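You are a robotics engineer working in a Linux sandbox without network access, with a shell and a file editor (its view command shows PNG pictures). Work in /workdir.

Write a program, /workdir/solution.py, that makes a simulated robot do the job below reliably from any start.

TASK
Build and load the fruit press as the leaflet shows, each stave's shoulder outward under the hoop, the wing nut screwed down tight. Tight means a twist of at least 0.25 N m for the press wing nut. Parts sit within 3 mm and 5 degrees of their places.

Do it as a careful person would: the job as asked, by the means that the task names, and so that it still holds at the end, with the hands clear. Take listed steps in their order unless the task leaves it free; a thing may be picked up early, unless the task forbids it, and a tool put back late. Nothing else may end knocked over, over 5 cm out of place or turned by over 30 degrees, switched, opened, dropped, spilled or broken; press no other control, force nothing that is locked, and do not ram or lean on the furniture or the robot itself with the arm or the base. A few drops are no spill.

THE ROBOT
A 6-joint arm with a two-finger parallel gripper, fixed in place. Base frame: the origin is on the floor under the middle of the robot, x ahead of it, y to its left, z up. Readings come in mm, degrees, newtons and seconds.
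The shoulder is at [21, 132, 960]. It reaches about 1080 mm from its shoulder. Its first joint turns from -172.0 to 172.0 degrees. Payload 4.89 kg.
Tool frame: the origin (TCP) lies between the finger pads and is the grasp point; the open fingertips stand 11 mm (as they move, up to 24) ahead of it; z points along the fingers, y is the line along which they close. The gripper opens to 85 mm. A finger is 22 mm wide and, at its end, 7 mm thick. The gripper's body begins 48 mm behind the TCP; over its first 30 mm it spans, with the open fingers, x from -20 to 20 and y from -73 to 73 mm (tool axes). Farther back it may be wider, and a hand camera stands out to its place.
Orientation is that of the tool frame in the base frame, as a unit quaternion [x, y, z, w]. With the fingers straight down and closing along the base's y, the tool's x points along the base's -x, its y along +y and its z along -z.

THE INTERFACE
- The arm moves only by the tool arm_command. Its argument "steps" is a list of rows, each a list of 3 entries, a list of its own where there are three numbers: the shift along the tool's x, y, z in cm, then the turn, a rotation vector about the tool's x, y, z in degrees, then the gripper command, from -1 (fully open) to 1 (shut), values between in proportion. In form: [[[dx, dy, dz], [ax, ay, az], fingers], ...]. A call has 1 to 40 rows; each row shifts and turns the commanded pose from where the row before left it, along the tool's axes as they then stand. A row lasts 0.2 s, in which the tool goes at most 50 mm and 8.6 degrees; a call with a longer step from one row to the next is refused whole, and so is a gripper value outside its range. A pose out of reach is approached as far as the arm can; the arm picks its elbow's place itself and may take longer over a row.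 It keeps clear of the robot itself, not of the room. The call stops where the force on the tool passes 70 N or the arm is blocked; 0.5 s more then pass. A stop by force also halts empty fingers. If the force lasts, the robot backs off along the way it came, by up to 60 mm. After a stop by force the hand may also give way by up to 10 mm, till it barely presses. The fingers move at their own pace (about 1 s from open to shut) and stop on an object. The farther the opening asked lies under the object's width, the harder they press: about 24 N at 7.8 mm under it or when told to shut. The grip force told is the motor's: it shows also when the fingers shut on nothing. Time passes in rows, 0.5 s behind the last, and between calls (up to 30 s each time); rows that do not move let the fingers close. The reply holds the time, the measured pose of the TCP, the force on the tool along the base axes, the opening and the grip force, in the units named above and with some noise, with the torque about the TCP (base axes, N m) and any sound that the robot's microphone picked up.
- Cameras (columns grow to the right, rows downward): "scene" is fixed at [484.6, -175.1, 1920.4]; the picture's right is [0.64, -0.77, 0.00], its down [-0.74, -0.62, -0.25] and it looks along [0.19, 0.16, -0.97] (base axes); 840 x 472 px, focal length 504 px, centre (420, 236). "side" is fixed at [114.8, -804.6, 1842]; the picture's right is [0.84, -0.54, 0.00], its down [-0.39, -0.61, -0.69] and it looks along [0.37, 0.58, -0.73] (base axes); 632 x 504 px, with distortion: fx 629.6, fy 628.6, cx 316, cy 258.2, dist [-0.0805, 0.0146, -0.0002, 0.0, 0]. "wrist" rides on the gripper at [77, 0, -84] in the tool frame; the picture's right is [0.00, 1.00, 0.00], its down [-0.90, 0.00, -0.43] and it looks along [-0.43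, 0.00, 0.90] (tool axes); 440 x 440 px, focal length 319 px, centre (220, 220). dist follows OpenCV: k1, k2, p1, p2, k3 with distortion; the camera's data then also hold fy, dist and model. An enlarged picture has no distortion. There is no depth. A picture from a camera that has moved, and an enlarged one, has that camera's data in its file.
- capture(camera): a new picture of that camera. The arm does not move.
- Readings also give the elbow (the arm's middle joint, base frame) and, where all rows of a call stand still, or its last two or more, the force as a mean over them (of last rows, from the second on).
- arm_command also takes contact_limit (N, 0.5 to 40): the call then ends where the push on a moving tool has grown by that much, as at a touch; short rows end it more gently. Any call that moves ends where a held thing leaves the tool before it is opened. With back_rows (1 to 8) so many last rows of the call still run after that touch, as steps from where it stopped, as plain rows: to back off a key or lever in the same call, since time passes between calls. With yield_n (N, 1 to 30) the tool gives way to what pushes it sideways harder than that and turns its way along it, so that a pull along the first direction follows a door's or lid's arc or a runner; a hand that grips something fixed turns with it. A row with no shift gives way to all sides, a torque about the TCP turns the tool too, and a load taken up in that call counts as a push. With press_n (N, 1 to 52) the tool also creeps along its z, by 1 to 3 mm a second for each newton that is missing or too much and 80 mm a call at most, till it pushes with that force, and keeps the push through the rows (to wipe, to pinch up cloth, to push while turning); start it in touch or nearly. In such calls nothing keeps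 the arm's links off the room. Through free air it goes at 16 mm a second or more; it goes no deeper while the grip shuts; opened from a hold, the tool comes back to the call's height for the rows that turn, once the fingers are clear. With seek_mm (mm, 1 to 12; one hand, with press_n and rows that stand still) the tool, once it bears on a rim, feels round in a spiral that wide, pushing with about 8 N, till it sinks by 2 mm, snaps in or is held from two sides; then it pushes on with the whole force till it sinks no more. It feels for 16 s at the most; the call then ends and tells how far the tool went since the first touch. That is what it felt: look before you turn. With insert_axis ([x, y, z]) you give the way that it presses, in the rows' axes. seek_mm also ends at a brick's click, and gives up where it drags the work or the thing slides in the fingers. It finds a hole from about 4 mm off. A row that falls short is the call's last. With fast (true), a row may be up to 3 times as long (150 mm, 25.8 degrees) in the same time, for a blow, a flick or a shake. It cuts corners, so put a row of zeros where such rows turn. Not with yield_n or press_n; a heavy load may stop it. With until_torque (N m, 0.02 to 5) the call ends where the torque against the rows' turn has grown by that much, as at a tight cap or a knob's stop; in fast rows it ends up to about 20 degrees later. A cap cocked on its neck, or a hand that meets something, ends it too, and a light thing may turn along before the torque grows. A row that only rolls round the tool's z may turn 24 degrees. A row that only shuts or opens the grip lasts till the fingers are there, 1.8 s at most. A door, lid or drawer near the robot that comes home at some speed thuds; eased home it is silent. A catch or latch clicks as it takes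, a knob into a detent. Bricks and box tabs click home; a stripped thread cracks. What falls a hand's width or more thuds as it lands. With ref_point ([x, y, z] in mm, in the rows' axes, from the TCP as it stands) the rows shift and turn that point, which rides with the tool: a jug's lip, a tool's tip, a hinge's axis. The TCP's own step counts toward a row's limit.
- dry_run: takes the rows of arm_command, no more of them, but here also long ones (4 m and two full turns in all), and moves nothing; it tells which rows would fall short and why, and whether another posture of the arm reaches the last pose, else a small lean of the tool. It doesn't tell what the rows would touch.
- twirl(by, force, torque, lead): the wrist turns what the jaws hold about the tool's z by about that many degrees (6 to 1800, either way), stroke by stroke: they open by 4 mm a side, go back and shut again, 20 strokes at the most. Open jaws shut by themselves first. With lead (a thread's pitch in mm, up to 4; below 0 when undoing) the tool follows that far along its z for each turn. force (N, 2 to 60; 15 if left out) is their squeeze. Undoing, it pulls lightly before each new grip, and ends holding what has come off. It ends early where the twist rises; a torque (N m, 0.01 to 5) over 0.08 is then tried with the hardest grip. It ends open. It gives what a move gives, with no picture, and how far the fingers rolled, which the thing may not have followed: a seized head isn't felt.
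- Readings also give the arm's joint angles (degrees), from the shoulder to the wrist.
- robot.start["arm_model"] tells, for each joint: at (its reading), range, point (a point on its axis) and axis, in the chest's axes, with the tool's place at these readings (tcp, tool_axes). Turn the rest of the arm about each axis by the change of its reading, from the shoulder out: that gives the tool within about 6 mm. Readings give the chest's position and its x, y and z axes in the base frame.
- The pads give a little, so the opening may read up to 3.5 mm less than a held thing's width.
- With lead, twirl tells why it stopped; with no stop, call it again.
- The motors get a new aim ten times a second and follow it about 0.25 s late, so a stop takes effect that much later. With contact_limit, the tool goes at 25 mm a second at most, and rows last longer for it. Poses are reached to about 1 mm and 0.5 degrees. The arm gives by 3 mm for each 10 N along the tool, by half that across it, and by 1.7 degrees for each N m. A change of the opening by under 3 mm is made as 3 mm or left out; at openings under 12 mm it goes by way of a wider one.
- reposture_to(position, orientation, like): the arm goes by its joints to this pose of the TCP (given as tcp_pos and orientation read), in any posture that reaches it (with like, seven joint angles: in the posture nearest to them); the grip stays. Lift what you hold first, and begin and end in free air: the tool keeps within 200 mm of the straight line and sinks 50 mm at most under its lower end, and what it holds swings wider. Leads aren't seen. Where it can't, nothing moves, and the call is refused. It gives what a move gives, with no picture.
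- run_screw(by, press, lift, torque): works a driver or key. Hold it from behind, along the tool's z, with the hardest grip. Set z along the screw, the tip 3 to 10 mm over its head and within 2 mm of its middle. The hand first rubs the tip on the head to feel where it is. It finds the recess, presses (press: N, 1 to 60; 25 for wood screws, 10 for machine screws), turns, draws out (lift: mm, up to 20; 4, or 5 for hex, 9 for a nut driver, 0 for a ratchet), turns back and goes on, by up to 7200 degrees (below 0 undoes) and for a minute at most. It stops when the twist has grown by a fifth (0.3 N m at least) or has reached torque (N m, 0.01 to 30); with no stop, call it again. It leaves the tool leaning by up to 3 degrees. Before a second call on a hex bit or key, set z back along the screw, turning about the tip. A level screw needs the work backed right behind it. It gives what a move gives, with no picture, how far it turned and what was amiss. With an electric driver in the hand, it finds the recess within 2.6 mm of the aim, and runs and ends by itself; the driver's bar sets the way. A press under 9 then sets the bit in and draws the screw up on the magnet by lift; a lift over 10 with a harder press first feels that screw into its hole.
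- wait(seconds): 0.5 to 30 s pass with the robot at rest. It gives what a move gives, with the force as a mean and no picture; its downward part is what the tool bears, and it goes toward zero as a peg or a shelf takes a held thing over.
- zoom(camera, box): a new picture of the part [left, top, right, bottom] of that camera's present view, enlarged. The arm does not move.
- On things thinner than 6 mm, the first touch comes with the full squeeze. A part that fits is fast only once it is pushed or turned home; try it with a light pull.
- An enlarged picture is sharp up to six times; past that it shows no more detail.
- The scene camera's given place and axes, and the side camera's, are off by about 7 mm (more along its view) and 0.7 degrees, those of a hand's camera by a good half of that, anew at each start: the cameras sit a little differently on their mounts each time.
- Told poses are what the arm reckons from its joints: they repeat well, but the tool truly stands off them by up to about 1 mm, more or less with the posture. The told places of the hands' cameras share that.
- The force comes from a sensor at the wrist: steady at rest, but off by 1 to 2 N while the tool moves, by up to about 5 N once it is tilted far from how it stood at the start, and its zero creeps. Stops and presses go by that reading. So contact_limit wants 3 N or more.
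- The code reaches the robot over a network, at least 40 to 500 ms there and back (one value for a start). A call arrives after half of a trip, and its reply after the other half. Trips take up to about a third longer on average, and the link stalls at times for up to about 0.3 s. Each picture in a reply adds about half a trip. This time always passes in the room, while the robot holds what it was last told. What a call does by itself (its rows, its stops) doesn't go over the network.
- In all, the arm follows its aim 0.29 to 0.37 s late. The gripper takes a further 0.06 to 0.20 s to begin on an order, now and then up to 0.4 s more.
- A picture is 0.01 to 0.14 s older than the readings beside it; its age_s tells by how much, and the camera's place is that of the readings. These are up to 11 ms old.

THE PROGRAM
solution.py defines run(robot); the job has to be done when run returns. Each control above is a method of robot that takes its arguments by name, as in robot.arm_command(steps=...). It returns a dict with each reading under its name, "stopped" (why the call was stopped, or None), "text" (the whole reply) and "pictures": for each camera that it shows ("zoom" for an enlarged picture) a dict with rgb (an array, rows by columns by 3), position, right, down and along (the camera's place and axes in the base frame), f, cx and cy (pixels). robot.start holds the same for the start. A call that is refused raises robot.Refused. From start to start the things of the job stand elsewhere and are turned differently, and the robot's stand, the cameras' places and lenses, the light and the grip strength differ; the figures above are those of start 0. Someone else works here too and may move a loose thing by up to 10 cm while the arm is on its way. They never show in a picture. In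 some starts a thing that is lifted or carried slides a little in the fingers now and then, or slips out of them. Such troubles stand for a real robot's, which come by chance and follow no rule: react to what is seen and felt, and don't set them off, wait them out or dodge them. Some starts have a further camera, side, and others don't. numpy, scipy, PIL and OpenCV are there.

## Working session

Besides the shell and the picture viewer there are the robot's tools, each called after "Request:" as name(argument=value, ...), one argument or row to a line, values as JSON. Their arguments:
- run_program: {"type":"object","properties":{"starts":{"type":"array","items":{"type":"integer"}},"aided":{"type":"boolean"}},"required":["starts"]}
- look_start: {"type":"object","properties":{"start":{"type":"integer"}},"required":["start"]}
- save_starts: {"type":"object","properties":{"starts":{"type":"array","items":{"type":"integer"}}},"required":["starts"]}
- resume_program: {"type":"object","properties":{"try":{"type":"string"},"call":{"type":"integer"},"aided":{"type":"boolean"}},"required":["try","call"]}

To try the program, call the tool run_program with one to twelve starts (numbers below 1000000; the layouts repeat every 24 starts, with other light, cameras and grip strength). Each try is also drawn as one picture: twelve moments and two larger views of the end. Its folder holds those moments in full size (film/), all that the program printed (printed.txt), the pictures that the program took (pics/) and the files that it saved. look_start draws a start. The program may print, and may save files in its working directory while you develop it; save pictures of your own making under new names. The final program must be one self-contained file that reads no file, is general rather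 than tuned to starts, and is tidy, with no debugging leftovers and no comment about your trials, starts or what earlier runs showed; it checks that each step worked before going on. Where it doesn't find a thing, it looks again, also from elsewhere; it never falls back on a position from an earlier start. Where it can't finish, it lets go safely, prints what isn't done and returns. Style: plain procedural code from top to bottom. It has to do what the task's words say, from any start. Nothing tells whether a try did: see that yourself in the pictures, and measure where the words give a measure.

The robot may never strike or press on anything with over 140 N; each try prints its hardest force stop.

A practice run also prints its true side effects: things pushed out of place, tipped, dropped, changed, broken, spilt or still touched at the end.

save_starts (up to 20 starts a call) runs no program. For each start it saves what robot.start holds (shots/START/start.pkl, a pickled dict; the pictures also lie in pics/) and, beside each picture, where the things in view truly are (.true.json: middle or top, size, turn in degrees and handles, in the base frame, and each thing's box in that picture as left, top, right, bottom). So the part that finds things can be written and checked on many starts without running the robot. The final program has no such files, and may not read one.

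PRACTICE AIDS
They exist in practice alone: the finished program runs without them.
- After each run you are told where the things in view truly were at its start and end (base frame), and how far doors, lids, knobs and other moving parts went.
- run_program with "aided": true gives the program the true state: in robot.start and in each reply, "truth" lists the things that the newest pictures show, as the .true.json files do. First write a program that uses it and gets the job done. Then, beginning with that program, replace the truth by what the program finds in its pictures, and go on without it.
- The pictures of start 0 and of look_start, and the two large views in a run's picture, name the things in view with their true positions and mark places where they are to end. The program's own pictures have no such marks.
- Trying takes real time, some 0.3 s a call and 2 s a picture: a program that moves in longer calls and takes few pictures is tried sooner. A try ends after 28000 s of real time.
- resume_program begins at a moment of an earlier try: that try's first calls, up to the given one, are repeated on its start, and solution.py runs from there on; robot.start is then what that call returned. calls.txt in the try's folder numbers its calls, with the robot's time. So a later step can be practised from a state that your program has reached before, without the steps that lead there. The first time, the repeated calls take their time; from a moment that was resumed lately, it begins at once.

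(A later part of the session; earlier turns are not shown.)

```bash
cd /workdir; cat src/a_head.py src/g_plan.py
```

```text
"""Builds and loads the fruit press in the order of its leaflet.

The wrist camera surveys the table and is calibrated on the press base. Every part is
then looked at again, gripped, measured in the hand, set down by touch and checked.
Lengths are in mm and angles in degrees; a pose is a 4 x 4 matrix in the robot's base frame,
turned so that x points at the table.
"""
import itertools
from collections import Counter

import cv2
import numpy as np
from scipy import ndimage
from scipy.spatial import ConvexHull, KDTree
from scipy.spatial.transform import Rotation

ORIGIN = np.zeros(3)
UP = np.array([0.0, 0.0, 1.0])

# The press. Its frame lies on the basket floor, at the spindle, with x along the rib.
FLOOR_OVER_TABLE = 42.0
POCKET_DEPTH = 16.0
SPINDLE_TOP = 136.0
SHOULDER = 78.0
THREAD_LEAD_IN = 5.0

# The leaflet's steps: the kind of part, how deep it sinks in, and each place and turn in the press's frame.
STEPS = {
    "the pulp bundles": ("pulp bundle", POCKET_DEPTH, [((0, 29.5, 0), 90), ((0, -29.5, 0), 270)]),
    "the boards": ("board", 0, [((0, 31, 62), 90), ((0, -31, 62), 270)]),
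    "the staves": ("stave", POCKET_DEPTH, [((64 * np.cos(np.radians(yaw)), 64 * np.sin(np.radians(yaw)), 0), yaw)
                                           for yaw in range(18, 360, 36)]),
    "the hoop": ("hoop", 25, [((0, 0, SHOULDER), 90)]),
    "the lower blocks": ("block", 0, [((21, 0, 76), 90), ((-21, 0, 76), 90)]),
    "the upper blocks": ("block", 0, [((0, 21, 98), 0), ((0, -21, 98), 0)]),
    "the wing nut": ("wing nut", THREAD_LEAD_IN, [((0, 0, SPINDLE_TOP - THREAD_LEAD_IN), 0)]),
}

# Groups of kinds: those that are never moved, that look alike, and that may stand in numbers.
FIXTURES = ("base", "spindle", "leaflet", "rack")
HALF_MOONS = ("pulp bundle", "board")
CROWD = ("pulp bundle", "stave", "block", "wing nut")

# The pitch and roll in which things may rest on the table.
UPRIGHT = [(0, 0)]
NUT_ON_SIDE = 113
LYING = {"pulp bundle": [(90, 0), (-90, 0)], "board": [(0, 0), (90, 0), (-90, 0)],
         "stave": [(90, 0), (-90, 0), (0, 90)], "wing nut": [(0, 180), (0, NUT_ON_SIDE)]}

# The arm swings to its right as far as the robot's mast, and farther with its elbow under the mast's head.
MAST_SWING, MAST_SLOPE, MAST_HEAD = 107.0, 0.14, 1330.0

# The wrist camera in the tool frame.
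CAMERA_PLACE = np.array([77.0, 0.0, -83.0])
CAMERA_AXES = np.array([[0.0, 1.0, 0.0], [-0.9027, 0.0, -0.4303], [-0.4303, 0.0, 0.9027]])
CAMERA_TILT = 25.5
CAMERA_FOCAL = 318.9
CAMERA_SIZE = 440

# How far a fit may move a pose, along and round its three axes.
MOUNT_SPREAD = (4.0, 4.0, 7.0, 0.5, 0.5, 0.5)
STANDING = (8.0, 8.0, 0.02, 0.01, 0.01, 30.0)
STACKED = (4.0, 4.0, 0.5, 0.5, 0.5, 6.0)
SEATED = (0.3, 0.3, 6.0, 1.0, 1.0, 1.0)
TUMBLED = (15.0, 15.0, 15.0, 20.0, 20.0, 20.0)

# Colours against the table's: log(R/G), log(B/G) and the range of the log of the brightness.
COLOURS = {"table": [(0.0, 0.0, -0.42, 0.2)], "dark": [(0.02, 0.01, -9.0, -0.62)],
           "white": [(0.05, -0.05, 0.1, 9.0)], "red": [(0.58, -0.02, -9.0, 9.0)],
           "pale": [(0.11, -0.18, -0.9, 9.0), (0.18, -0.27, 0.0, 9.0)],
           "oak": [(0.28, -0.37, -9.0, 0.1)], "brown": [(0.29, -0.2, -9.0, -0.15)]}
WOODS = ("pale", "oak", "brown")
# The colours that a known thing of a colour accounts for, where that is more than its own.
ACCOUNTS_FOR = {"oak": ("oak", "brown"), "white": ("white", "pale", "red", "brown"), "steel": ("dark",)}

CELL = 4.0  # of the grid in which things are sought
FARTHEST = 1130.0  # from the robot, for a part
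FULLY_OPEN = 85.0
RELEASE = 7.0  # by which the fingers open to let go
MOST_LEAN = 60.7  # of the fingers from straight down
LEAST_GAP = 0.4  # for the hand in the press
ROOM_TO_TAKE = 2.5  # for the hand on the table
TOUCH = 6.0  # N
TIGHT = 0.4  # N m
STROKE_START, STROKE_END = -130.0, 130.0  # the last joint's angles in turning the nut
FEELERS = ((0, 0), (0, 0), (2, 0), (-2, 0), (0, 1.6), (0, -1.6))  # shifts that are tried to find a seat


# ---------------------------------------------------------------- poses

def pose_from(rotation, place=ORIGIN):
    result = np.eye(4)
    result[:3, :3], result[:3, 3] = rotation.as_matrix(), place
    return result


def pose(place=ORIGIN, yaw=0.0, pitch=0.0, roll=0.0):
    return pose_from(Rotation.from_euler("ZYX", [yaw, pitch, roll], degrees=True), place)


def tool_pose(place, yaw=0.0, lean=0.0):
    """Fingers down; yaw points away from the camera, and the fingers lean that way."""
    return pose(place, yaw, 180.0 - lean)


def inverse(frame):
    return np.linalg.inv(frame)


def apply(frame, points):
    return np.asarray(points, float) @ frame[:3, :3].T + frame[:3, 3]


def shifted(frame, shift):
    result = frame.copy()
    result[:3, 3] += shift
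    return result


def nudged(frame, change):
    """The frame moved along and turned about its own axes by six numbers."""
    return frame @ pose_from(Rotation.from_rotvec(change[3:], degrees=True), change[:3])


def turn_between(first, second):
    return Rotation.from_matrix(first[:3, :3].T @ second[:3, :3]).as_rotvec(degrees=True)


def blend(first, second, share):
    result = nudged(first, np.r_[0, 0, 0, share * turn_between(first, second)])
    return shifted(result, share * (second[:3, 3] - first[:3, 3]))


def heading(vector):
    return float(np.degrees(np.arctan2(vector[1], vector[0])))


def direction(angle):
    return np.array([np.cos(np.radians(angle)), np.sin(np.radians(angle)), 0.0])


def wrapped(angle, period=360.0):
    return (angle + period / 2) % period - period / 2


def norm(vectors):
    return np.sqrt(np.einsum("...i,...i", vectors, vectors))


# ---------------------------------------------------------------- planning grips

def grip_at(point, width, yaw=90, cost=0.0, lean=135, twist=0, roll=0):
    """A family of grips: the point between the pads, the width there and how far the hand may lean.

    yaw and roll set the line that the fingers close along; by twist the thing is left to turn into line.
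    """
    return {"point": point, "width": width, "yaw": yaw, "cost": cost, "lean": lean, "twist": twist, "roll": roll}


GRIPS = {
    "pulp bundle": [grip_at((-0.3, side * 22, 56), 39.7, lean=30) for side in (-1, 1)]
    + [grip_at((-2.2, side * 30, 56), 37.2, cost=4, lean=15) for side in (-1, 1)]
    + [grip_at((0, 0, 48), 41)]
    + [grip_at((x, 0, 30), 61, 0, cost=9, lean=180, roll=90) for x in (-16, 0, 16)],
    "board": [grip_at((-0.7, side * 22, 12), 43.2, lean=30) for side in (-1, 1)]
    + [grip_at((x, side * y, 12), width, cost=4, lean=15)
       for side in (-1, 1) for x, y, width in ((-2.1, 31, 40.4), (-3.1, 35, 38.5))]
    + [grip_at((0, 0, 12), 44.4)]
    + [grip_at((x, y, 7), 14, 0, cost=9, lean=180, roll=90) for x, y in ((17, 0), (-17, 0), (-10, 25), (-10, -25))],
    "stave": [grip_at((-1.8, 0, 92), 10, lean=15), grip_at((-1.8, 0, 94.5), 10, cost=0.5)]
    + [grip_at((-1.8, 0, 94.5), 10, cost=4 + abs(twist) / 6, lean=60, twist=twist)
       for twist in (-45, -30, -15, 15, 30, 45)]
    + [grip_at((-2, 0, 90), 29.6, 0, cost=3)]
    + [grip_at((0, 0, height), width, yaw, cost=4 + abs(height - 58) / 14)
       for yaw, width in ((90, 13.4), (0, 29.6)) for height in (8, 24, 40, 58, 72)],
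    "hoop": [grip_at((side * 85, 0, 12), 16, 0, lean=45) for side in (-1, 1)]
    + [grip_at(70.4 * direction(yaw) + 17 * UP, 4.6, yaw + 90, cost=7, lean=45)
       for yaw in range(0, 360, 15) if yaw % 180],
    "block": [grip_at((offset, 0, 22), 22, 0, cost=abs(offset) / 15) for offset in (-28, -22, 0, 22, 28)]
    + [grip_at((side * offset, 0, 22), 22, 0, cost=5, lean=15) for side in (-1, 1) for offset in (16, 18, 20, 24, 26)]
    + [grip_at((side * offset, 0, 26.5), 22, 0, cost=9, lean=15) for side in (-1, 1) for offset in (12, 18, 21, 24, 27)]
    + [grip_at((0, 0, 22), 78, cost=6, lean=60)],
    "wing nut": [grip_at((0, 0, 22), 36, 0, lean=180)]
    + [grip_at((0, 0, 22), 36, yaw, cost=2, lean=30) for yaw in (-30, 30)]
    + [grip_at((0, y, 18), 36, 0, cost=9, lean=180, roll=90) for y in (-15, 15)]
    + [grip_at((0, 0, 3), 60, cost=10, lean=180)]
    + [grip_at((side * 54, 0, 27), 18, yaw, cost=12, lean=60) for side in (-1, 1) for yaw in (-30, 0, 30)],
}


def obstacles(job, *ignored):
    return np.vstack([points_of(thing) for thing in job["things"] if not any(thing is other for other in ignored)])


def around(points, place, radius):
    return points[norm(points[:, :2] - place[:2]) < radius]


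def clearance(job, tool, width, points, held=None):
    """The least gap, up to 25 mm, that the hand, the wrist and a held thing leave to the points and the table."""
    boxes = hand_boxes(width)
    slack = np.repeat([0.0, 4.0], [8, len(boxes) - 8])
    lowest = tool[2, 3] + np.minimum(boxes[:, 0] * tool[2, :3], boxes[:, 1] * tool[2, :3]).sum(1)
    gaps = [25.0, (lowest[8:] - job["table"]).min() - 8]
    local = apply(inverse(tool), points)
    near = local[np.all((local > boxes[:, 0].min(0) - 25) & (local < boxes[:, 1].max(0) + 25), axis=1)]
    if len(near):
        gaps.append((norm(np.maximum(np.maximum(boxes[:, :1] - near, near - boxes[:, 1:]), 0)).min(1) - slack).min())
    joints = np.vstack([posture(job["arm"], tool)["joints"], apply(tool, (0, 0, -170))])
    high = points[points[:, 2] > joints[:, 2].min() - 95][::2]
    gaps.append(joints[:, 2].min() - job["table"] - 80)
    for a, b in zip(joints, joints[1:]) if len(high) else ():
        share = np.clip((high - a) @ (b - a) / norm(b - a) ** 2, 0, 1)
        gaps.append(norm(high - a - np.outer(share, b - a)).min() - 70)
    if held:
        kind = SHAPES[held["kind"]]
        near = apply(held["grip"], local)
        near = near[np.all(abs(near - kind["middle"]) < np.ptp(kind["corners"], axis=0) / 2 + 25, axis=1)]
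        if len(near):
            gaps.append(outside(kind["planes"], near).min())
    return min(gaps)


def lowest_finger(tool, width):
    return min(apply(tool, box_corners(box))[:, 2].min() for box in hand_boxes(width)[:8])


def way_out(tool):
    """The steepest way up that leads along the pads."""
    way = UP - tool[:3, 1] * tool[2, 1]
    return way / norm(way)


def way_back(tool):
    """The level shift that draws leaning fingers out from under a thing."""
    return -55 * direction(heading(tool[:3, 2]))


def column(job, tool, heights):
    return [drawn_in(job["arm"], shifted(tool, height * way_out(tool))) for height in heights]


def fits_hand(thing, tool, span):
    """Whether a thing keeps off the palm, and is no wider than a span between the pads."""
    aside, across, ahead = apply(inverse(tool), points_of(thing)).T
    too_wide = (abs(aside) < 9) & (ahead < fingertip(span) - 2) & (abs(abs(across) - span / 2 - 14) < 10)
    return not np.any(too_wide | (abs(aside) < 22) & (ahead < -28))


def grips_for(job, thing):
    """The ways to take a thing as it lies, cheapest first; "grip" is the tool's pose in the thing's frame."""
    grips, frame = [], thing["pose"]
    for family, side in itertools.product(GRIPS[thing["kind"]], (0, 180)):
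        width, twist, pads = family["width"], family["twist"], pose(family["point"], roll=family["roll"])
        span = width + 26 * abs(direction(twist)[1])
        for lean in range(-family["lean"], family["lean"] + 1, 15) if frame[2, 2] > 0.99 or not twist else ():
            tool = frame @ pads @ tool_pose(ORIGIN, family["yaw"] + side + twist, lean)
            tool = tool @ pose((11 - fingertip(width)) * UP)
            if lean_of(tool) > MOST_LEAN or abs(tool[2, 1]) > 0.6:
                continue
            lift = max(0.0, job["table"] + 1.5 - lowest_finger(tool, width))
            tool = shifted(tool, lift * way_out(tool))
            if lift < 13 and fits_hand(thing, tool, span):
                unseen = max(0.0, -apply(inverse(tool), middle_of(thing))[0] - 45)
                misses = sum(norm(tool[:3, 3] - place) < 10 for place in thing.get("missed", ()))
                grips.append({"kind": thing["kind"], "tool": tool,
                              "cost": family["cost"] + lean_cost(tool) + unseen / 30 + 4 * misses,
                              "grip": inverse(frame @ pads @ pose(yaw=twist) @ inverse(pads)) @ tool,
                              "width": width, "span": span, "rough": family["cost"] > 6})
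    return sorted(grips, key=lambda grip: grip["cost"])


def lean_of(tool):
    return np.degrees(np.arccos(np.clip(-tool[2, 2], -1, 1)))


def lean_cost(tool):
    return (lean_of(tool) / 15) ** 1.5 / 2


def room_to_take(job, grip, points):
    """The gap that the hand has in coming down for a grip, and the best opening for that."""
    tool = grip["tool"]
    if not reachable(job["arm"], shifted(tool, 30 * UP)):
        return 0.0, 0.0
    rooms = [(min(clearance(job, tool, opening, points), (opening - grip["span"]) / 2), opening)
             for opening in np.minimum(grip["span"] + np.array([22, 14, 9, 6, 4]), FULLY_OPEN)]
    room, opening = max(rooms, key=lambda one: (one[0] > LEAST_GAP, one[0] - 0.15 * one[1]))
    for frame in column(job, tool, (20, 45, 80)):
        if room > 0:
            room = min(room, clearance(job, frame, opening, points))
    return room, opening


def room_to_set(job, goal, grip, points):
    """The gap that the hand has when it lets a thing go at a goal, and leaves."""
    tool = goal["pose"] @ grip["grip"]
    if lean_of(tool) > (2.5 if goal["threaded"] else MOST_LEAN) or grip["rough"] and "place" in goal:
        return 0.0
    shifts = [ORIGIN, 20 * UP, 50 * UP] + [way_back(tool)] * goal["tilted"]
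    if lowest_finger(tool, grip["width"]) < job["table"] + 1:
        return 0.0
    if not all(reachable(job["arm"], shifted(tool, shift)) for shift in (ORIGIN, shifts[-1], 110 * UP)):
        return 0.0
    return min(clearance(job, shifted(tool, shift), grip["width"] + RELEASE, points) for shift in shifts)


def make_goal(frame, cost, **more):
    """A pose to set a thing in. It sinks in there by entry, and waits for that at door's way from it.

    facing is a further cost, by the way that the hand's camera faces.
    """
    return {"pose": frame, "cost": cost, "entry": 0.0, "door": ORIGIN, "facing": ORIGIN,
            "threaded": False, "tilted": False, **more}


def plan_move(job, thing, goals, *ignored, grips=None):
    """The cheapest grip that takes a thing and sets it at one of the goals, or None."""
    points, best = obstacles(job, thing, *ignored), None
    nearby = around(points, middle_of(thing), 400)
    scenes = [around(points, goal["pose"][:3, 3], 400) for goal in goals]
    least = min((goal["cost"] - norm(goal["facing"]) for goal in goals), default=0)
    for grip in (grips or grips_for(job, thing)) if goals else ():
        if best and grip["cost"] + least + 1.5 >= best["total"]:
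            break
        room, opening = room_to_take(job, grip, nearby)
        for goal, scene in zip(goals, scenes) if room > (LEAST_GAP if in_press(job, thing) else ROOM_TO_TAKE) else ():
            tool = goal["pose"] @ grip["grip"]
            turn = abs(posture(job["arm"], tool)["roll"] - posture(job["arm"], grip["tool"])["roll"])
            total = grip["cost"] + 12 / room + turn / 300
            total += goal["cost"] + lean_cost(tool) + tool[:3, 0] @ goal["facing"]
            if not best or total + 0.4 < best["total"]:
                gap = room_to_set(job, goal, grip, scene)
                if gap > LEAST_GAP and (not best or total + 4 / gap < best["total"]):
                    best = dict(grip, opening=opening, goal=goal, total=total + 4 / gap)
    return best


def free_spots(job, thing, attitude):
    """Goals on the bare table where a thing would rest in an attitude, clear of all else and within easy reach."""
    kind, spots = SHAPES[thing["kind"]], job["bare"][::7]
    reach = norm(spots - job["arm"]["axis"][:2])
    spots = spots[on_table(job, spots, 70) & (reach > 480) & (reach < 820)]
    resting = let_down(job, thing["kind"], shifted(attitude, -attitude[:3, 3]))
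    resting[:2, 3] -= apply(resting, kind["middle"])[:2]
    others = obstacles(job, thing)[::9, :2]
    room = np.array([norm(others - spot).min() for spot in spots]) - norm(apply(resting, kind["corners"])[:, :2]).max()
    away = norm(spots - middle_of(thing)[:2])
    costs = away / 150 + 200 / np.clip(room, 1, 80) + 2 * ~on_table(job, spots, 130)
    costs += 9 * (away < 90) * (stands(thing) == stands({"pose": resting}))
    goals = []
    while len(goals) < 32 and costs.min() < 20:
        spot, cost = spots[costs.argmin()], costs.min()
        goals += [make_goal(pose((*spot, 0), yaw) @ resting, cost) for yaw in range(0, 360, 45)]
        costs[norm(spots - spot) < 60] = 99
    return goals


def room_to_drag(job, tool, shift, points):
    frames = column(job, tool, (60, 30)) + [shifted(tool, share * shift) for share in (0, 0.3, 0.6, 1, 1.25)]
    return all(reachable(job["arm"], frame) and clearance(job, frame, 0, points) > 3 for frame in frames)


def plan_drag(job, thing):
    """Where to press the shut fingers on a fallen thing, and the shift that draws it into the open; or None."""
    points, own = around(obstacles(job, thing), middle_of(thing), 400), points_of(thing)
    if own[:, 2].min() > job["table"] + 10 or stands(thing) and np.ptp(own[:, 2]) > 50:
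        return None
    solid, outlines, best, most = KDTree(points), KDTree(points[:, :2]), None, -np.inf
    least = min(3.0, solid.query(own)[0].min()) - 0.5
    shifts = [length * direction(angle) for length in (50, 90) for angle in range(0, 360, 10)]
    shifts = [shift for shift in shifts if on_table(job, middle_of(thing) + shift, 60)
              and all(solid.query(own[::3] + share * shift)[0].min() > least for share in (0.1, 0.25, 0.5, 0.75, 1))]
    rooms = [np.mean(np.minimum(outlines.query((own[::9] + shift)[:, :2])[0], 80)) for shift in shifts]
    axis = thing["pose"][:3, np.ptp(SHAPES[thing["kind"]]["corners"], axis=0).argmax()]
    for offset, yaw, lean in itertools.product((0, -14, 14, -28, 28), range(0, 360, 30), (0, 20)):
        place = middle_of(thing) + offset * axis
        place[2] = around(own, place, 10)[:, 2].max(initial=job["table"])
        tool = tool_pose(place, yaw, lean) @ pose(-fingertip(0) * UP)
        for index in np.argsort(rooms)[::-1][:8]:
            merit = rooms[index] - abs(offset) / 2 - lean / 4
            if merit > most and room_to_drag(job, tool, shifts[index], points):
                best, most = (tool, shifts[index]), merit
    return best


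def tipping_attitude(grip, lean):
    """How a hand with a lean holds a thing nearest to upright; None where it would fall back from there."""
    kind, way = SHAPES[grip["kind"]], direction(heading(grip["grip"][:3, 2]))
    attitude = pose_from(Rotation.from_rotvec(max(0, lean_of(grip["grip"]) - lean) * np.cross(UP, way), degrees=True))
    corners = apply(attitude, kind["corners"])
    overhang = (apply(attitude, kind["surface"].mean(0)) - corners[corners[:, 2].argmin()]) @ way
    return attitude if overhang < 3 and attitude[2, 2] > 0.25 else None


def plan_righting(job, thing, *ignored):
    """A plan that turns a fallen thing squarely over an edge, so far that it tips upright when let go; or None."""
    points = around(obstacles(job, thing, *ignored), middle_of(thing), 400)
    grips = [grip for grip in grips_for(job, thing) if abs(grip["grip"][1, 2]) < 0.1 or grip["kind"] == "wing nut"]
    for lean, grip in itertools.product((59, 48, 37), grips):
        attitude = tipping_attitude(grip, lean)
        if attitude is not None and room_to_take(job, grip, points)[0] > LEAST_GAP:
            goals = [dict(goal, tilted=True) for goal in free_spots(job, thing, attitude)]
            if plan := plan_move(job, thing, goals, *ignored, grips=[grip]):
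                return plan
    return None


# ---------------------------------------------------------------- planning paths

def travel(job, goal):
    """Moves the hand to a pose in free air, over all that stands between."""
    points, held = obstacles(job), job["held"]
    width = job["width"] if held else max(job["width"], job["opening"])
    lowest = max(job["aim"][2, 3], goal[2, 3])
    if norm(goal[:2, 3] - job["aim"][:2, 3]) > 60:
        lowest = max(lowest, job["table"] + 145)
    for height in lowest + np.arange(0, 300, 20):
        out, back = ([drawn_in(job["arm"], shifted(end, lift * UP)) for lift in np.linspace(0, height - end[2, 3], 4)]
                     for end in (job["aim"], goal))
        across = swing_path(job["arm"], out[-1], back[-1])
        if all(clearance(job, frame, width, points, held) > 16 for frame in across[:-1]):
            break
    out, back = (way[1:] + way[-1:] if way[-1][2, 3] - way[0][2, 3] > 3 else [] for way in (out, back))
    return move(job, out + across + back[::-1] + [goal])


def look_from(job, target, side, distance, slant=CAMERA_TILT):
    """Takes the camera to where it sees a target from that side of the line from the robot."""
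    radial = heading(target - job["arm"]["axis"])
    eye = target + distance * (np.cos(np.radians(slant)) * UP - np.sin(np.radians(slant)) * direction(radial + side))
    while True:
        sight = target - eye
        tool = tool_pose(ORIGIN, heading(sight), np.degrees(np.arctan2(norm(sight[:2]), -sight[2])) - CAMERA_TILT)
        tool[:3, 3] = eye - apply(tool, CAMERA_PLACE)
        pull = drawn_in(job["arm"], tool, 8)[:3, 3] - tool[:3, 3]
        if norm(pull):
            eye = eye + 10 * pull / norm(pull)
        elif job["things"] and clearance(job, tool, FULLY_OPEN, obstacles(job)) < 20:
            eye = eye + 10 * UP
        else:
            break
    job["opening"] = job["opening"] if job["held"] else FULLY_OPEN
    return travel(job, tool)


def open_way(job, start, goal):
    """Points along a way for the held thing that keeps off other things and, the more when high, the table's edges."""
    cell, low, held = 10.0, job["bare"].min(0) - 60, job["held"]
    places = low + cell * np.stack(np.indices(((job["bare"].max(0) + 60 - low) // cell).astype(int)), axis=-1)
    heights, points = np.zeros(places.shape[:2]), obstacles(job)

    def index(place):
        return tuple(np.clip(np.round((place[..., :2] - low) / cell).astype(int), 0, np.array(heights.shape) - 1).T)

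    def widened(radius):
        span = np.arange(-(radius // cell), radius // cell + 1) * cell
        return ndimage.maximum_filter(heights, footprint=np.hypot(*np.meshgrid(span, span)) <= radius)

    np.maximum.at(heights, index(points), points[:, 2] - job["table"])
    half_size = norm(SHAPES[held["kind"]]["corners"][:, :2]).max()
    lift = np.maximum(widened(half_size + 22), widened(75) - held["grip"][2, 3] - 25)
    edge = (places @ job["edges"][:, :2].T + job["edges"][:, 2]).max(-1)
    costs = 1 + ndimage.gaussian_filter(lift, 1) / 20 * np.maximum(1, 6 + edge / 42)
    costs += widened(70) / 150 + np.maximum(0, edge / 60 + 2) ** 2
    costs += np.maximum(0, abs(norm(places - job["arm"]["axis"][:2]) - 660) - 220) / 10
    steps = np.array([(i, j) for i in (-1, 0, 1) for j in (-1, 0, 1) if i or j])
    total = np.full(costs.shape, np.inf)
    for _ in range(sum(costs.shape)):
        total[index(goal)] = 0
        options = np.array([np.roll(total, -step, (0, 1)) + np.hypot(*step) * costs for step in steps])
        total = options.min(0)
    way = [index(start)]
    while way[-1] != index(goal):
        way.append(tuple((way[-1] + steps[options[:, *way[-1]].argmin()]) % costs.shape))
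    way = ndimage.gaussian_filter1d(places[tuple(np.transpose(way))], 1.5, axis=0, mode="nearest")
    return np.vstack([start[:2], way[2:-2], goal[:2]])


def poses_along(kind, way, start, goal, turn, delay):
    """A thing's poses along a way, at the height of the start; it turns by an angle on the middle stretch."""
    marks = np.r_[0, np.cumsum(norm(np.diff(way, axis=0)))]
    first, last = max(min(40, marks[-1] / 3), delay * marks[-1]), marks[-1] - min(45, marks[-1] / 3)
    unturned = pose(yaw=-turn) @ goal
    count = int(max((last - first) / 20, np.hypot(turn, norm(turn_between(start, unturned))) / 7)) + 2
    stations = np.r_[np.linspace(0, first, int(first / 15) + 2)[:-1], np.linspace(first, last, count),
                     np.linspace(last, marks[-1], 6)[1:]]
    frames = []
    for mark in stations:
        share = np.clip((mark - first) / max(last - first, 1e-6), 0, 1)
        frame = pose(yaw=share * turn) @ blend(start, unturned, share)
        middle = [np.interp(mark, marks, way[:, 0]), np.interp(mark, marks, way[:, 1]), apply(start, kind["middle"])[2]]
        frames.append(shifted(frame, middle - apply(frame, kind["middle"])))
    return frames, np.clip(np.minimum(stations, marks[-1] - stations) / 3, 2, 15)


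def lowest_safe(job, tool, margin, points):
    """How high the tool has to be for the hand and the held thing to keep a margin from the points."""
    held = job["held"]
    corners = apply(tool @ inverse(held["grip"]), SHAPES[held["kind"]]["corners"])
    hanging = tool[2, 3] - min(corners[:, 2].min(), lowest_finger(tool, job["width"]))
    points = around(points, tool[:3, 3], 330)
    height = around(points, tool[:3, 3], 200)[:, 2].max(initial=job["table"]) + hanging + 25
    while height > job["table"] + hanging:
        gap = clearance(job, shifted(tool, (height - tool[2, 3]) * UP), job["width"], points, held) - margin
        if gap < 0:
            return height + 3
        height -= max(3, gap)
    return job["table"] + hanging


def slide_out(job):
    """Slides the held thing out from under or beside whatever would catch it as it is lifted."""
    tool, points = job["aim"], around(obstacles(job), job["aim"][:3, 3], 300)

    def gap(shifts):
        return min(clearance(job, shifted(tool, shift), job["width"], points, job["held"]) for shift in shifts)

    def gap_above(shift):
        return gap(shift + height * UP for height in (6, 14, 24, 36))

    least = min(2.0, gap([ORIGIN]) - 0.5)
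    for length in (12, 24, 40) if gap_above(ORIGIN) < 2 else ():
        shifts = [length * direction(angle) + UP for angle in range(0, 360, 20)]
        shifts = [shift for shift in shifts if reachable(job["arm"], shifted(tool, shift))
                  and gap(share * shift for share in (0.25, 0.5, 0.75, 1)) > least]
        if shifts and gap_above(best := max(shifts, key=gap_above)) > 4:
            move(job, [shifted(tool, best)], step=4, contact_limit=TOUCH)
            break


def carry(job, goal):
    """Carries the held thing to a pose, low and round what stands about; the hoop by touch, as it may swing down."""
    held, kind, points = job["held"], SHAPES[job["held"]["kind"]], obstacles(job)
    start, end = job["aim"] @ inverse(held["grip"]), apply(goal, kind["middle"])
    way = open_way(job, apply(start, kind["middle"]), end)
    change = Rotation.from_matrix(goal[:3, :3] @ start[:3, :3].T).as_quat()
    turn = wrapped(2 * heading(change[[3, 2]]))
    for angle, delay in itertools.product((turn, turn - np.copysign(360, turn)), (0, 0.3, 0.55)):
        frames, margins = poses_along(kind, way, start, goal, angle, delay)
        tools = [frame @ held["grip"] for frame in frames]
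        if all(reachable(job["arm"], tool, 1) and tool[2, 2] < -0.4 for tool in tools):
            break
    else:
        return move(job, column(job, job["aim"], (5, 20, 50)), step=25) and travel(job, goal @ held["grip"])
    heights = np.array([lowest_safe(job, tool, margin, points) for tool, margin in zip(tools, margins)]) + 7
    heights[:3] = np.maximum(heights[:3], job["aim"][2, 3] + 6)
    heights[-6:] = np.maximum(heights[-6:], (goal @ held["grip"])[2, 3])
    heights = ndimage.grey_closing(ndimage.maximum_filter1d(heights, 3), 5)
    path = [drawn_in(job["arm"], shifted(tool, (height - tool[2, 3]) * UP), 1) for tool, height in zip(tools, heights)]
    guard = {"contact_limit": TOUCH + 1} if held["kind"] == "hoop" else {}
    if move(job, column(job, job["aim"], [4]) + path[:-4], step=21, **guard):
        return move(job, path[-4:] + [goal @ held["grip"]], step=10, contact_limit=TOUCH)
    passed = np.argmin([norm(tool[:3, 3] - job["tool"][:3, 3]) for tool in path])
    move(job, path[:passed][:-4:-1], step=10, contact_limit=2 * TOUCH)
    return False
```

```bash
cd /workdir; cat src/i_steps.py | sed -n 1,330p
```

```text
# ---------------------------------------------------------------- taking and setting down

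def holding(job):
    """Whether the fingers still hold the thing as they took it."""
    if job["held"] and abs(job["width"] - job["held"]["width"]) > max(4.0, job["held"]["width"] / 4):
        job["held"] = None
    return job["held"] is not None


def held_pose(job):
    return job["tool"] @ inverse(job["held"]["grip"])


def borne_out(job, thing, view, least):
    """False where a picture shows the place that a thing should be in, but not the thing."""
    cover(job["things"], [view], thing)
    found = best_fit(thing["kind"], [thing["pose"]], [view], (2, 2, 1, 1, 1, 3), (3, 2, 1))
    return found["sights"] < 0.12 or found["score"] > least


def find_swing(job, start, view, pads):
    """Looks how far the held thing has swung round between the pads, so that it can be put down safely."""
    swung = [dict(start, pose=pads @ pose(pitch=angle) @ inverse(pads) @ start["pose"]) for angle in range(-84, 85, 7)]
    for thing in swung:
        fit(thing, [view], (1, 0.02, 4, 4, 4, 4), (16, 11, 8, 5, 3, 2), about=pads)
        judge(thing, [view])
    best = max(swung, key=lambda thing: thing["score"] * min(thing["sights"], 0.3))
    if best["score"] > 0.5:
        job["held"]["grip"] = inverse(best["pose"]) @ job["tool"]


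def measure_held(job, pushed=False):
    """Looks by its ends how far the held thing has sunk, drooped or been pushed round.

    False where that doesn't fit the picture, unless the thing has often been put back already.
    """
    start = {"kind": job["held"]["kind"], "pose": held_pose(job)}
    view = take_view(job, middle_of(start), SHAPES[start["kind"]]["radius"] + 15)
    points, normals, image = silhouette_edges(start, view)
    ends = (abs(normals[:, 1]) > 0.4) & in_sight(view, points)
    points, normals = apply(inverse(start["pose"]), points[ends]), normals[ends]
    pads, up = job["tool"] @ pose((0, 0, fingertip(job["width"]) - 8)), way_out(job["tool"])
    pads[:3, 0], pads[:3, 2] = np.cross(up, pads[:3, 1]), -up
    lever, scale = apply(inverse(pads), middle_of(start))[0], scale_at(view, middle_of(start))
    sag, droop = (0.3, 3.0) if pushed else (3.0, -np.copysign(3.0, lever) if abs(lever) > 8 else 0.02)
    slack = 3.0 if start["kind"] != "stave" else 0.8 if pushed else 1.8

    def edges(thing, _):
        return apply(thing["pose"], points), normals, image

    def match(thing):
        falls = find_edges(view, *edges(thing, view), slack * scale, max(2.0, 0.6 * scale))[1]
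        return np.mean(np.minimum(falls / 0.15, 1))

    best, most = start, max(0.4, match(start) + 0.2) if len(points) > 3 else 1.0
    for down, about in ((0, 0), (2, 0), (4, 0), (0, 2), (2, 2), (0, -2 if pushed else 4)) if most < 1 else ():
        thing = dict(start, pose=pads @ pose((0, 0, down * sag), pitch=about * droop) @ inverse(pads) @ start["pose"])
        fit(thing, [view], (0.02, 0.02, sag, 0.02, abs(droop), 0.02), (4, 2.5, 1.5, 1), edges, about=pads)
        if match(thing) > most:
            best, most = thing, match(thing) + 0.05
    job["held"]["grip"] = inverse(best["pose"]) @ job["tool"]
    if borne_out(job, best, view, 0.45):
        return True
    find_swing(job, start, view, pads)
    return job["held"]["moves"] > 3


def trimmed(job, goal, point):
    """The goal, shifted by as much as a point that rides with the tool lags behind its aim."""
    return shifted(goal, (apply(job["aim"], point) - apply(job["tool"], point)).clip(-2, 2))


def still_there(job, thing, least):
    """Whether a new picture bears out a thing's pose. Of one thing, that is doubted only once."""
    if thing.get("doubted") or borne_out(job, thing, take_view(job), least):
        return True
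    thing["doubted"] = True
    return False


def take(job, thing, plan):
    """Grips a thing, with a look before and after. False where it wasn't there, or isn't in the fingers as planned."""
    tool = plan["tool"]
    job["opening"] = plan["opening"]
    if not (travel(job, column(job, tool, [80])[0]) and still_there(job, thing, thing["score"] / 2)):
        return False
    move(job, column(job, tool, (55, 35)), step=20)
    down = move(job, [trimmed(job, tool, ORIGIN)], step=5, contact_limit=5)
    if down or norm(job["tool"][:3, 3] - tool[:3, 3]) < 6 and move(job, [shifted(job["aim"], 0.5 * UP)]):
        set_grip(job, 0)
        miss = np.r_[(inverse(tool) @ job["tool"])[:3, 3], turn_between(tool, job["tool"])] * (1, 0, 1, 0, 1, 0)
        grip = nudged(plan["grip"], miss)
        if abs(job["width"] - plan["width"]) < 4:
            thing["pose"] = job["tool"] @ inverse(grip)
            if still_there(job, thing, 0.45):
                job["held"] = dict(plan, grip=grip, moves=thing.get("moves", 0) + 1)
                forget(job, thing)
                return True
        set_grip(job, plan["opening"])
    thing["missed"] = [*thing.get("missed", ()), tool[:3, 3]]
    move(job, column(job, job["aim"], (20, 50, 80)), step=20)
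    return False


def let_go(job):
    """Opens the fingers a little and draws the hand up; gives the thing as it was left."""
    thing = {"kind": job["held"]["kind"], "pose": held_pose(job), "moves": job["held"]["moves"], "score": 0.5}
    set_grip(job, min(FULLY_OPEN, job["width"] + RELEASE))
    job["held"] = None
    job["things"].append(thing)
    move(job, column(job, job["aim"], (8, 20, 40, 70, 100)), step=20)
    return thing


def let_tip(job):
    """Loosens the grip on a tilted thing and draws the hand back low, so that the upper finger tips it upright."""
    place = apply(held_pose(job), SHAPES[job["held"]["kind"]]["middle"])
    set_grip(job, job["width"] + RELEASE - 1)
    job["held"] = None
    low = shifted(job["aim"], -np.clip(lowest_finger(job["tool"], job["width"]) - job["table"] - 2, 0, 5) * UP)
    back = way_back(low)
    move(job, [shifted(low, 0.1 * back), shifted(low, 0.45 * back), shifted(low, back + 10 * UP)], step=2.5)
    move(job, [shifted(job["aim"], 100 * UP)], step=20)
    inspect(job, place, (-80, 0, 80), 300)


def lower(job, goal, entry):
    """Lowers the held thing till it bears. True where that is on the goal, and not on the rim of its entry."""
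    tool = goal @ job["held"]["grip"]
    foot = inverse(job["held"]["grip"])[:3, 3]
    over = max(entry + 4, held_pose(job)[2, 3] - goal[2, 3] - 3)
    if move(job, [trimmed(job, shifted(tool, over * UP), foot)], step=5, contact_limit=TOUCH):
        tool = trimmed(job, tool, foot)
        move(job, [shifted(tool, (entry + 3) * UP), shifted(tool, -15 * UP)], step=2, contact_limit=TOUCH)
    return holding(job) and held_pose(job)[2, 3] - goal[2, 3] < (9.0 if entry != THREAD_LEAD_IN else 3.5)


def waiting_pose(job, goal):
    """Where the held thing is measured before it goes in: over its goal, or a stave out where its foot shows."""
    frame = shifted(goal["pose"], (goal["entry"] + 12) * UP + goal["door"])
    tool = frame @ job["held"]["grip"]
    rise = lowest_safe(job, tool, 4, obstacles(job)) - tool[2, 3] if norm(goal["door"]) else 0
    return shifted(frame, max(0, rise) * UP)


def set_down(job, goal):
    """Carries the held thing to a goal and feels for its seat there. False where it finds none or is lost."""
    frame = goal["pose"]
    if norm(held_pose(job)[:3, 3] - frame[:3, 3]) < 6 and norm(turn_between(held_pose(job), frame)) < 8:
        move(job, [shifted(job["aim"], 4 * UP)])
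        return holding(job) and lower(job, frame, 0.0)
    for _ in range(3):
        if carry(job, waiting_pose(job, goal)):
            break
        if holding(job):
            move(job, column(job, job["aim"], [15]), step=10)
        if not holding(job) or not measure_held(job, True) and "place" in goal:
            return False
    else:
        return False
    for tried, (ahead, aside) in enumerate(FEELERS):
        if not holding(job) or not measure_held(job, tried > 0) and "place" in goal:
            break
        if goal["threaded"] and lean_of(frame @ job["held"]["grip"]) > 3:
            break
        along = np.cross((frame @ job["held"]["grip"])[:3, 1], UP)
        if lower(job, shifted(frame, ahead * along + aside * np.cross(UP, along)), goal["entry"]):
            return True
        if holding(job):
            back = waiting_pose(job, goal) @ job["held"]["grip"]
            raised = shifted(job["aim"], max(5, back[2, 3] - job["aim"][2, 3]) * UP)
            move(job, [raised, shifted(back, (raised[2, 3] - back[2, 3]) * UP)], step=10)
    return False


def lower_blind(job):
    """Lowers the hand straight down till what it holds bears on something."""
    move(job, [shifted(job["aim"], (job["table"] + 10 - job["aim"][2, 3]) * UP)], step=5, contact_limit=4)


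def put_aside(job):
    """Sets the held thing on a free spot of the table, as upright as it can; or else lets it go where it bears."""
    held, points = job["held"], obstacles(job)
    thing = {"kind": held["kind"], "pose": held_pose(job)}
    attitudes = [pose(), *(tipping_attitude(held, lean) for lean in (55, 40, 20, 0)),
                 laid_flat(job, thing["kind"], thing["pose"])]
    spots = (spot for attitude in attitudes if attitude is not None for spot in free_spots(job, thing, attitude))
    spot = next((spot for spot in spots if room_to_set(job, spot, held, points) > 8), None)
    if not (spot and set_down(job, spot)) and holding(job):
        lower_blind(job)
    return let_go(job) if holding(job) else None


def drag(job, thing, tool, shift):
    """Presses the shut fingers on a fallen thing, draws it over the table and looks for it anew."""
    job["opening"] = 0
    travel(job, column(job, tool, [60])[0])
    move(job, column(job, tool, [20]), step=20)
    if not move(job, [shifted(tool, -12 * UP)], step=3, contact_limit=TOUCH):
        move(job, [job["aim"]] * 4 + [shifted(job["aim"], shift)], step=3, press_n=6)
        job["aim"] = job["tool"]
        move(job, [shifted(job["aim"], 8 * UP + 12 * shift / norm(shift))], step=5)
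    move(job, column(job, job["aim"], (20, 50, 80)), step=20)
    thing["pose"] = shifted(thing["pose"], shift)
    inspect(job, middle_of(thing), (-80, 0, 80), 300)


def lie_in_basket(job, block):
    """How far from the spindle a block lies, the way toward that, and how far it is turned from a lower block."""
    across = apply(inverse(block["pose"]), job["press"][:3, 3])[1]
    inward = np.copysign(1, across) * direction(heading(block["pose"][:3, 1]))
    return abs(across), inward, wrapped(heading(inward) - heading(job["press"][:3, 0]), 180)


def lies_awry(job, thing):
    """Whether a thing is a block that lies flat on the boards, too far out or too askew for the fingers."""
    distance, _, skew = lie_in_basket(job, thing)
    return (thing["kind"] == "block" and in_press(job, thing) and stands(thing) and (distance > 22.5 or abs(skew) > 9)
            and thing["pose"][2, 3] - job["press"][2, 3] < SHOULDER + 3 and not lying_over(job, thing))


def push_in(job, block):
    """Straddles the spindle with open fingers, pushes a block up to it with one of them and turns it into line."""
    distance, inward, skew = lie_in_basket(job, block)
    place = np.r_[job["press"][:2, 3], block["pose"][2, 3] + 16 + fingertip(FULLY_OPEN)] + 0.6 * inward
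    tool = min((tool_pose(place, heading(inward) + side) for side in (-90, 90)),
               key=lambda tool: abs(wrapped(posture(job["arm"], tool)["roll"] + skew / 2)))
    job["opening"] = FULLY_OPEN
    travel(job, column(job, tool, [60])[0])
    move(job, column(job, tool, [25]), step=20)
    if move(job, [trimmed(job, tool, ORIGIN)], step=3, contact_limit=5):
        job["opening"], pressed = 72, shifted(job["aim"], 6 * inward)
        move(job, [pressed, pressed] + round_spindle(job, pressed, skew), step=3, contact_limit=10)
        set_grip(job, 75.5)
        block["pose"] = round_spindle(job, shifted(block["pose"], (distance - 18.7) * inward), skew)[-1]
    move(job, column(job, job["aim"], (20, 50, 80)), step=20)


def look_for_fallen(job, grip):
    """Looks for a part that has slipped out of a grip, and whether it has upset the press."""
    below, lost = np.r_[job["tool"][:2, 3], job["table"] + 45], job["tool"] @ inverse(grip["grip"])
    if job["width"] > 3:
        lower_blind(job)
        set_grip(job, min(FULLY_OPEN, job["width"] + RELEASE))
    move(job, column(job, job["aim"], (20, 60, 100)), step=20)
    inspect(job, below, (-80, 0, 80), 330)
    if norm(below - job["press"][:3, 3]) < 150:
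        check_press(job)
    if short_of(job, [grip["kind"]]):
        survey(job)
    for thing in job["things"]:
        if thing["kind"] == grip["kind"] and is_loose(thing):
            name_top(thing, lost)


def carry_out(job, thing, plan):
    """Takes a thing to the plan's goal and checks it there."""
    if not take(job, thing, plan):
        if thing["score"] < 0.55:
            look_anew(job, thing)
        return
    if not in_press(job, thing) and not (thing["kind"] == "stave" and stands(thing)):
        slide_out(job)
    goal = plan["goal"]
    if not set_down(job, goal) or goal["threaded"] and not start_nut(job):
        if not (holding(job) and put_aside(job)):
            look_for_fallen(job, plan)
        elif "place" in goal:
            check_press(job)
    elif goal["threaded"]:
        job["tight"] = screw_down(job)
        job["things"].append(dict(thing, place=goal["place"], pose=goal["pose"]))
    elif goal["tilted"]:
        let_tip(job)
    else:
        thing = let_go(job)
        if "place" in goal:
            thing.update(place=goal["place"], goal=goal["pose"], pose=goal["pose"])
            check_place(job, thing)


# ---------------------------------------------------------------- checking the press

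def near_enough(thing, limit=2.8, angle=4.5):
    """Whether a part lies on its goal, to within a distance and an angle."""
    error = middle_of(thing) - apply(thing["goal"], SHAPES[thing["kind"]]["middle"])
    return norm(error[:2]) < limit and error[2] < 4 and norm(turn_between(thing["goal"], thing["pose"])) < angle


def in_place(job, thing, views, fresh):
    """Checks that the views show a part at its goal, or it counts as loose; an earlier one must be clearly off."""
    name, goal = thing["kind"], thing["goal"]
    cover(job["things"], views, thing)
    found = best_fit(name, [goal], views, SEATED if name == "stave" else STACKED, (4, 3, 2, 1.5, 1))
    if found["sights"] < (0.5 if fresh else 1.0):
        return
    if found["score"] < (0.75 if fresh else 0.5) and name not in ("stave", "hoop"):
        guesses = [goal @ pose((x, y, 0), yaw) for x in (-5, 5) for y in (-5, 5) for yaw in (-12, 0, 12)]
        found = max(found, best_fit(name, guesses, views, STACKED, (7, 5, 3, 2, 1.5, 1)), key=score_of)
    found["goal"] = goal
    if fresh:
        limit = 2.6 if name in ("stave", "hoop") or thing["moves"] > 3 else 2.3 if name == "block" else 1.8
        least, angle = (0.2, 4.5) if name == "hoop" else (0.5, 3.5)
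        there = found["score"] > least and near_enough(found, limit, angle)
    else:
        there = found["score"] > 0.25 and (found["score"] < 0.6 or near_enough(found))
    if not there:
        thing.update(found, left=thing.pop("place"))


def placed(job):
    """The parts in their places, in the order of the leaflet."""
    return [thing for step in STEPS for thing in job["things"] if thing.get("place", [None])[0] == step]


def check_parts(job, views, fresh):
    """Checks the parts that have just gone in, and those others that an open basket shows."""
    for thing in placed(job)[::-1]:
        is_fresh = any(thing is other for other in fresh)
        if is_fresh or thing["kind"] != "stave":
            in_place(job, thing, views, is_fresh)


def check_place(job, thing):
    """Looks at a part that has just been set in the press; at the staves, once they all stand."""
    if thing["kind"] != "stave":
        check_parts(job, press_views(job, middle_of(thing)[2] - job["press"][2, 3], (-50, 50)), [thing])
    elif thing["place"][0] not in steps_to_do(job):
```

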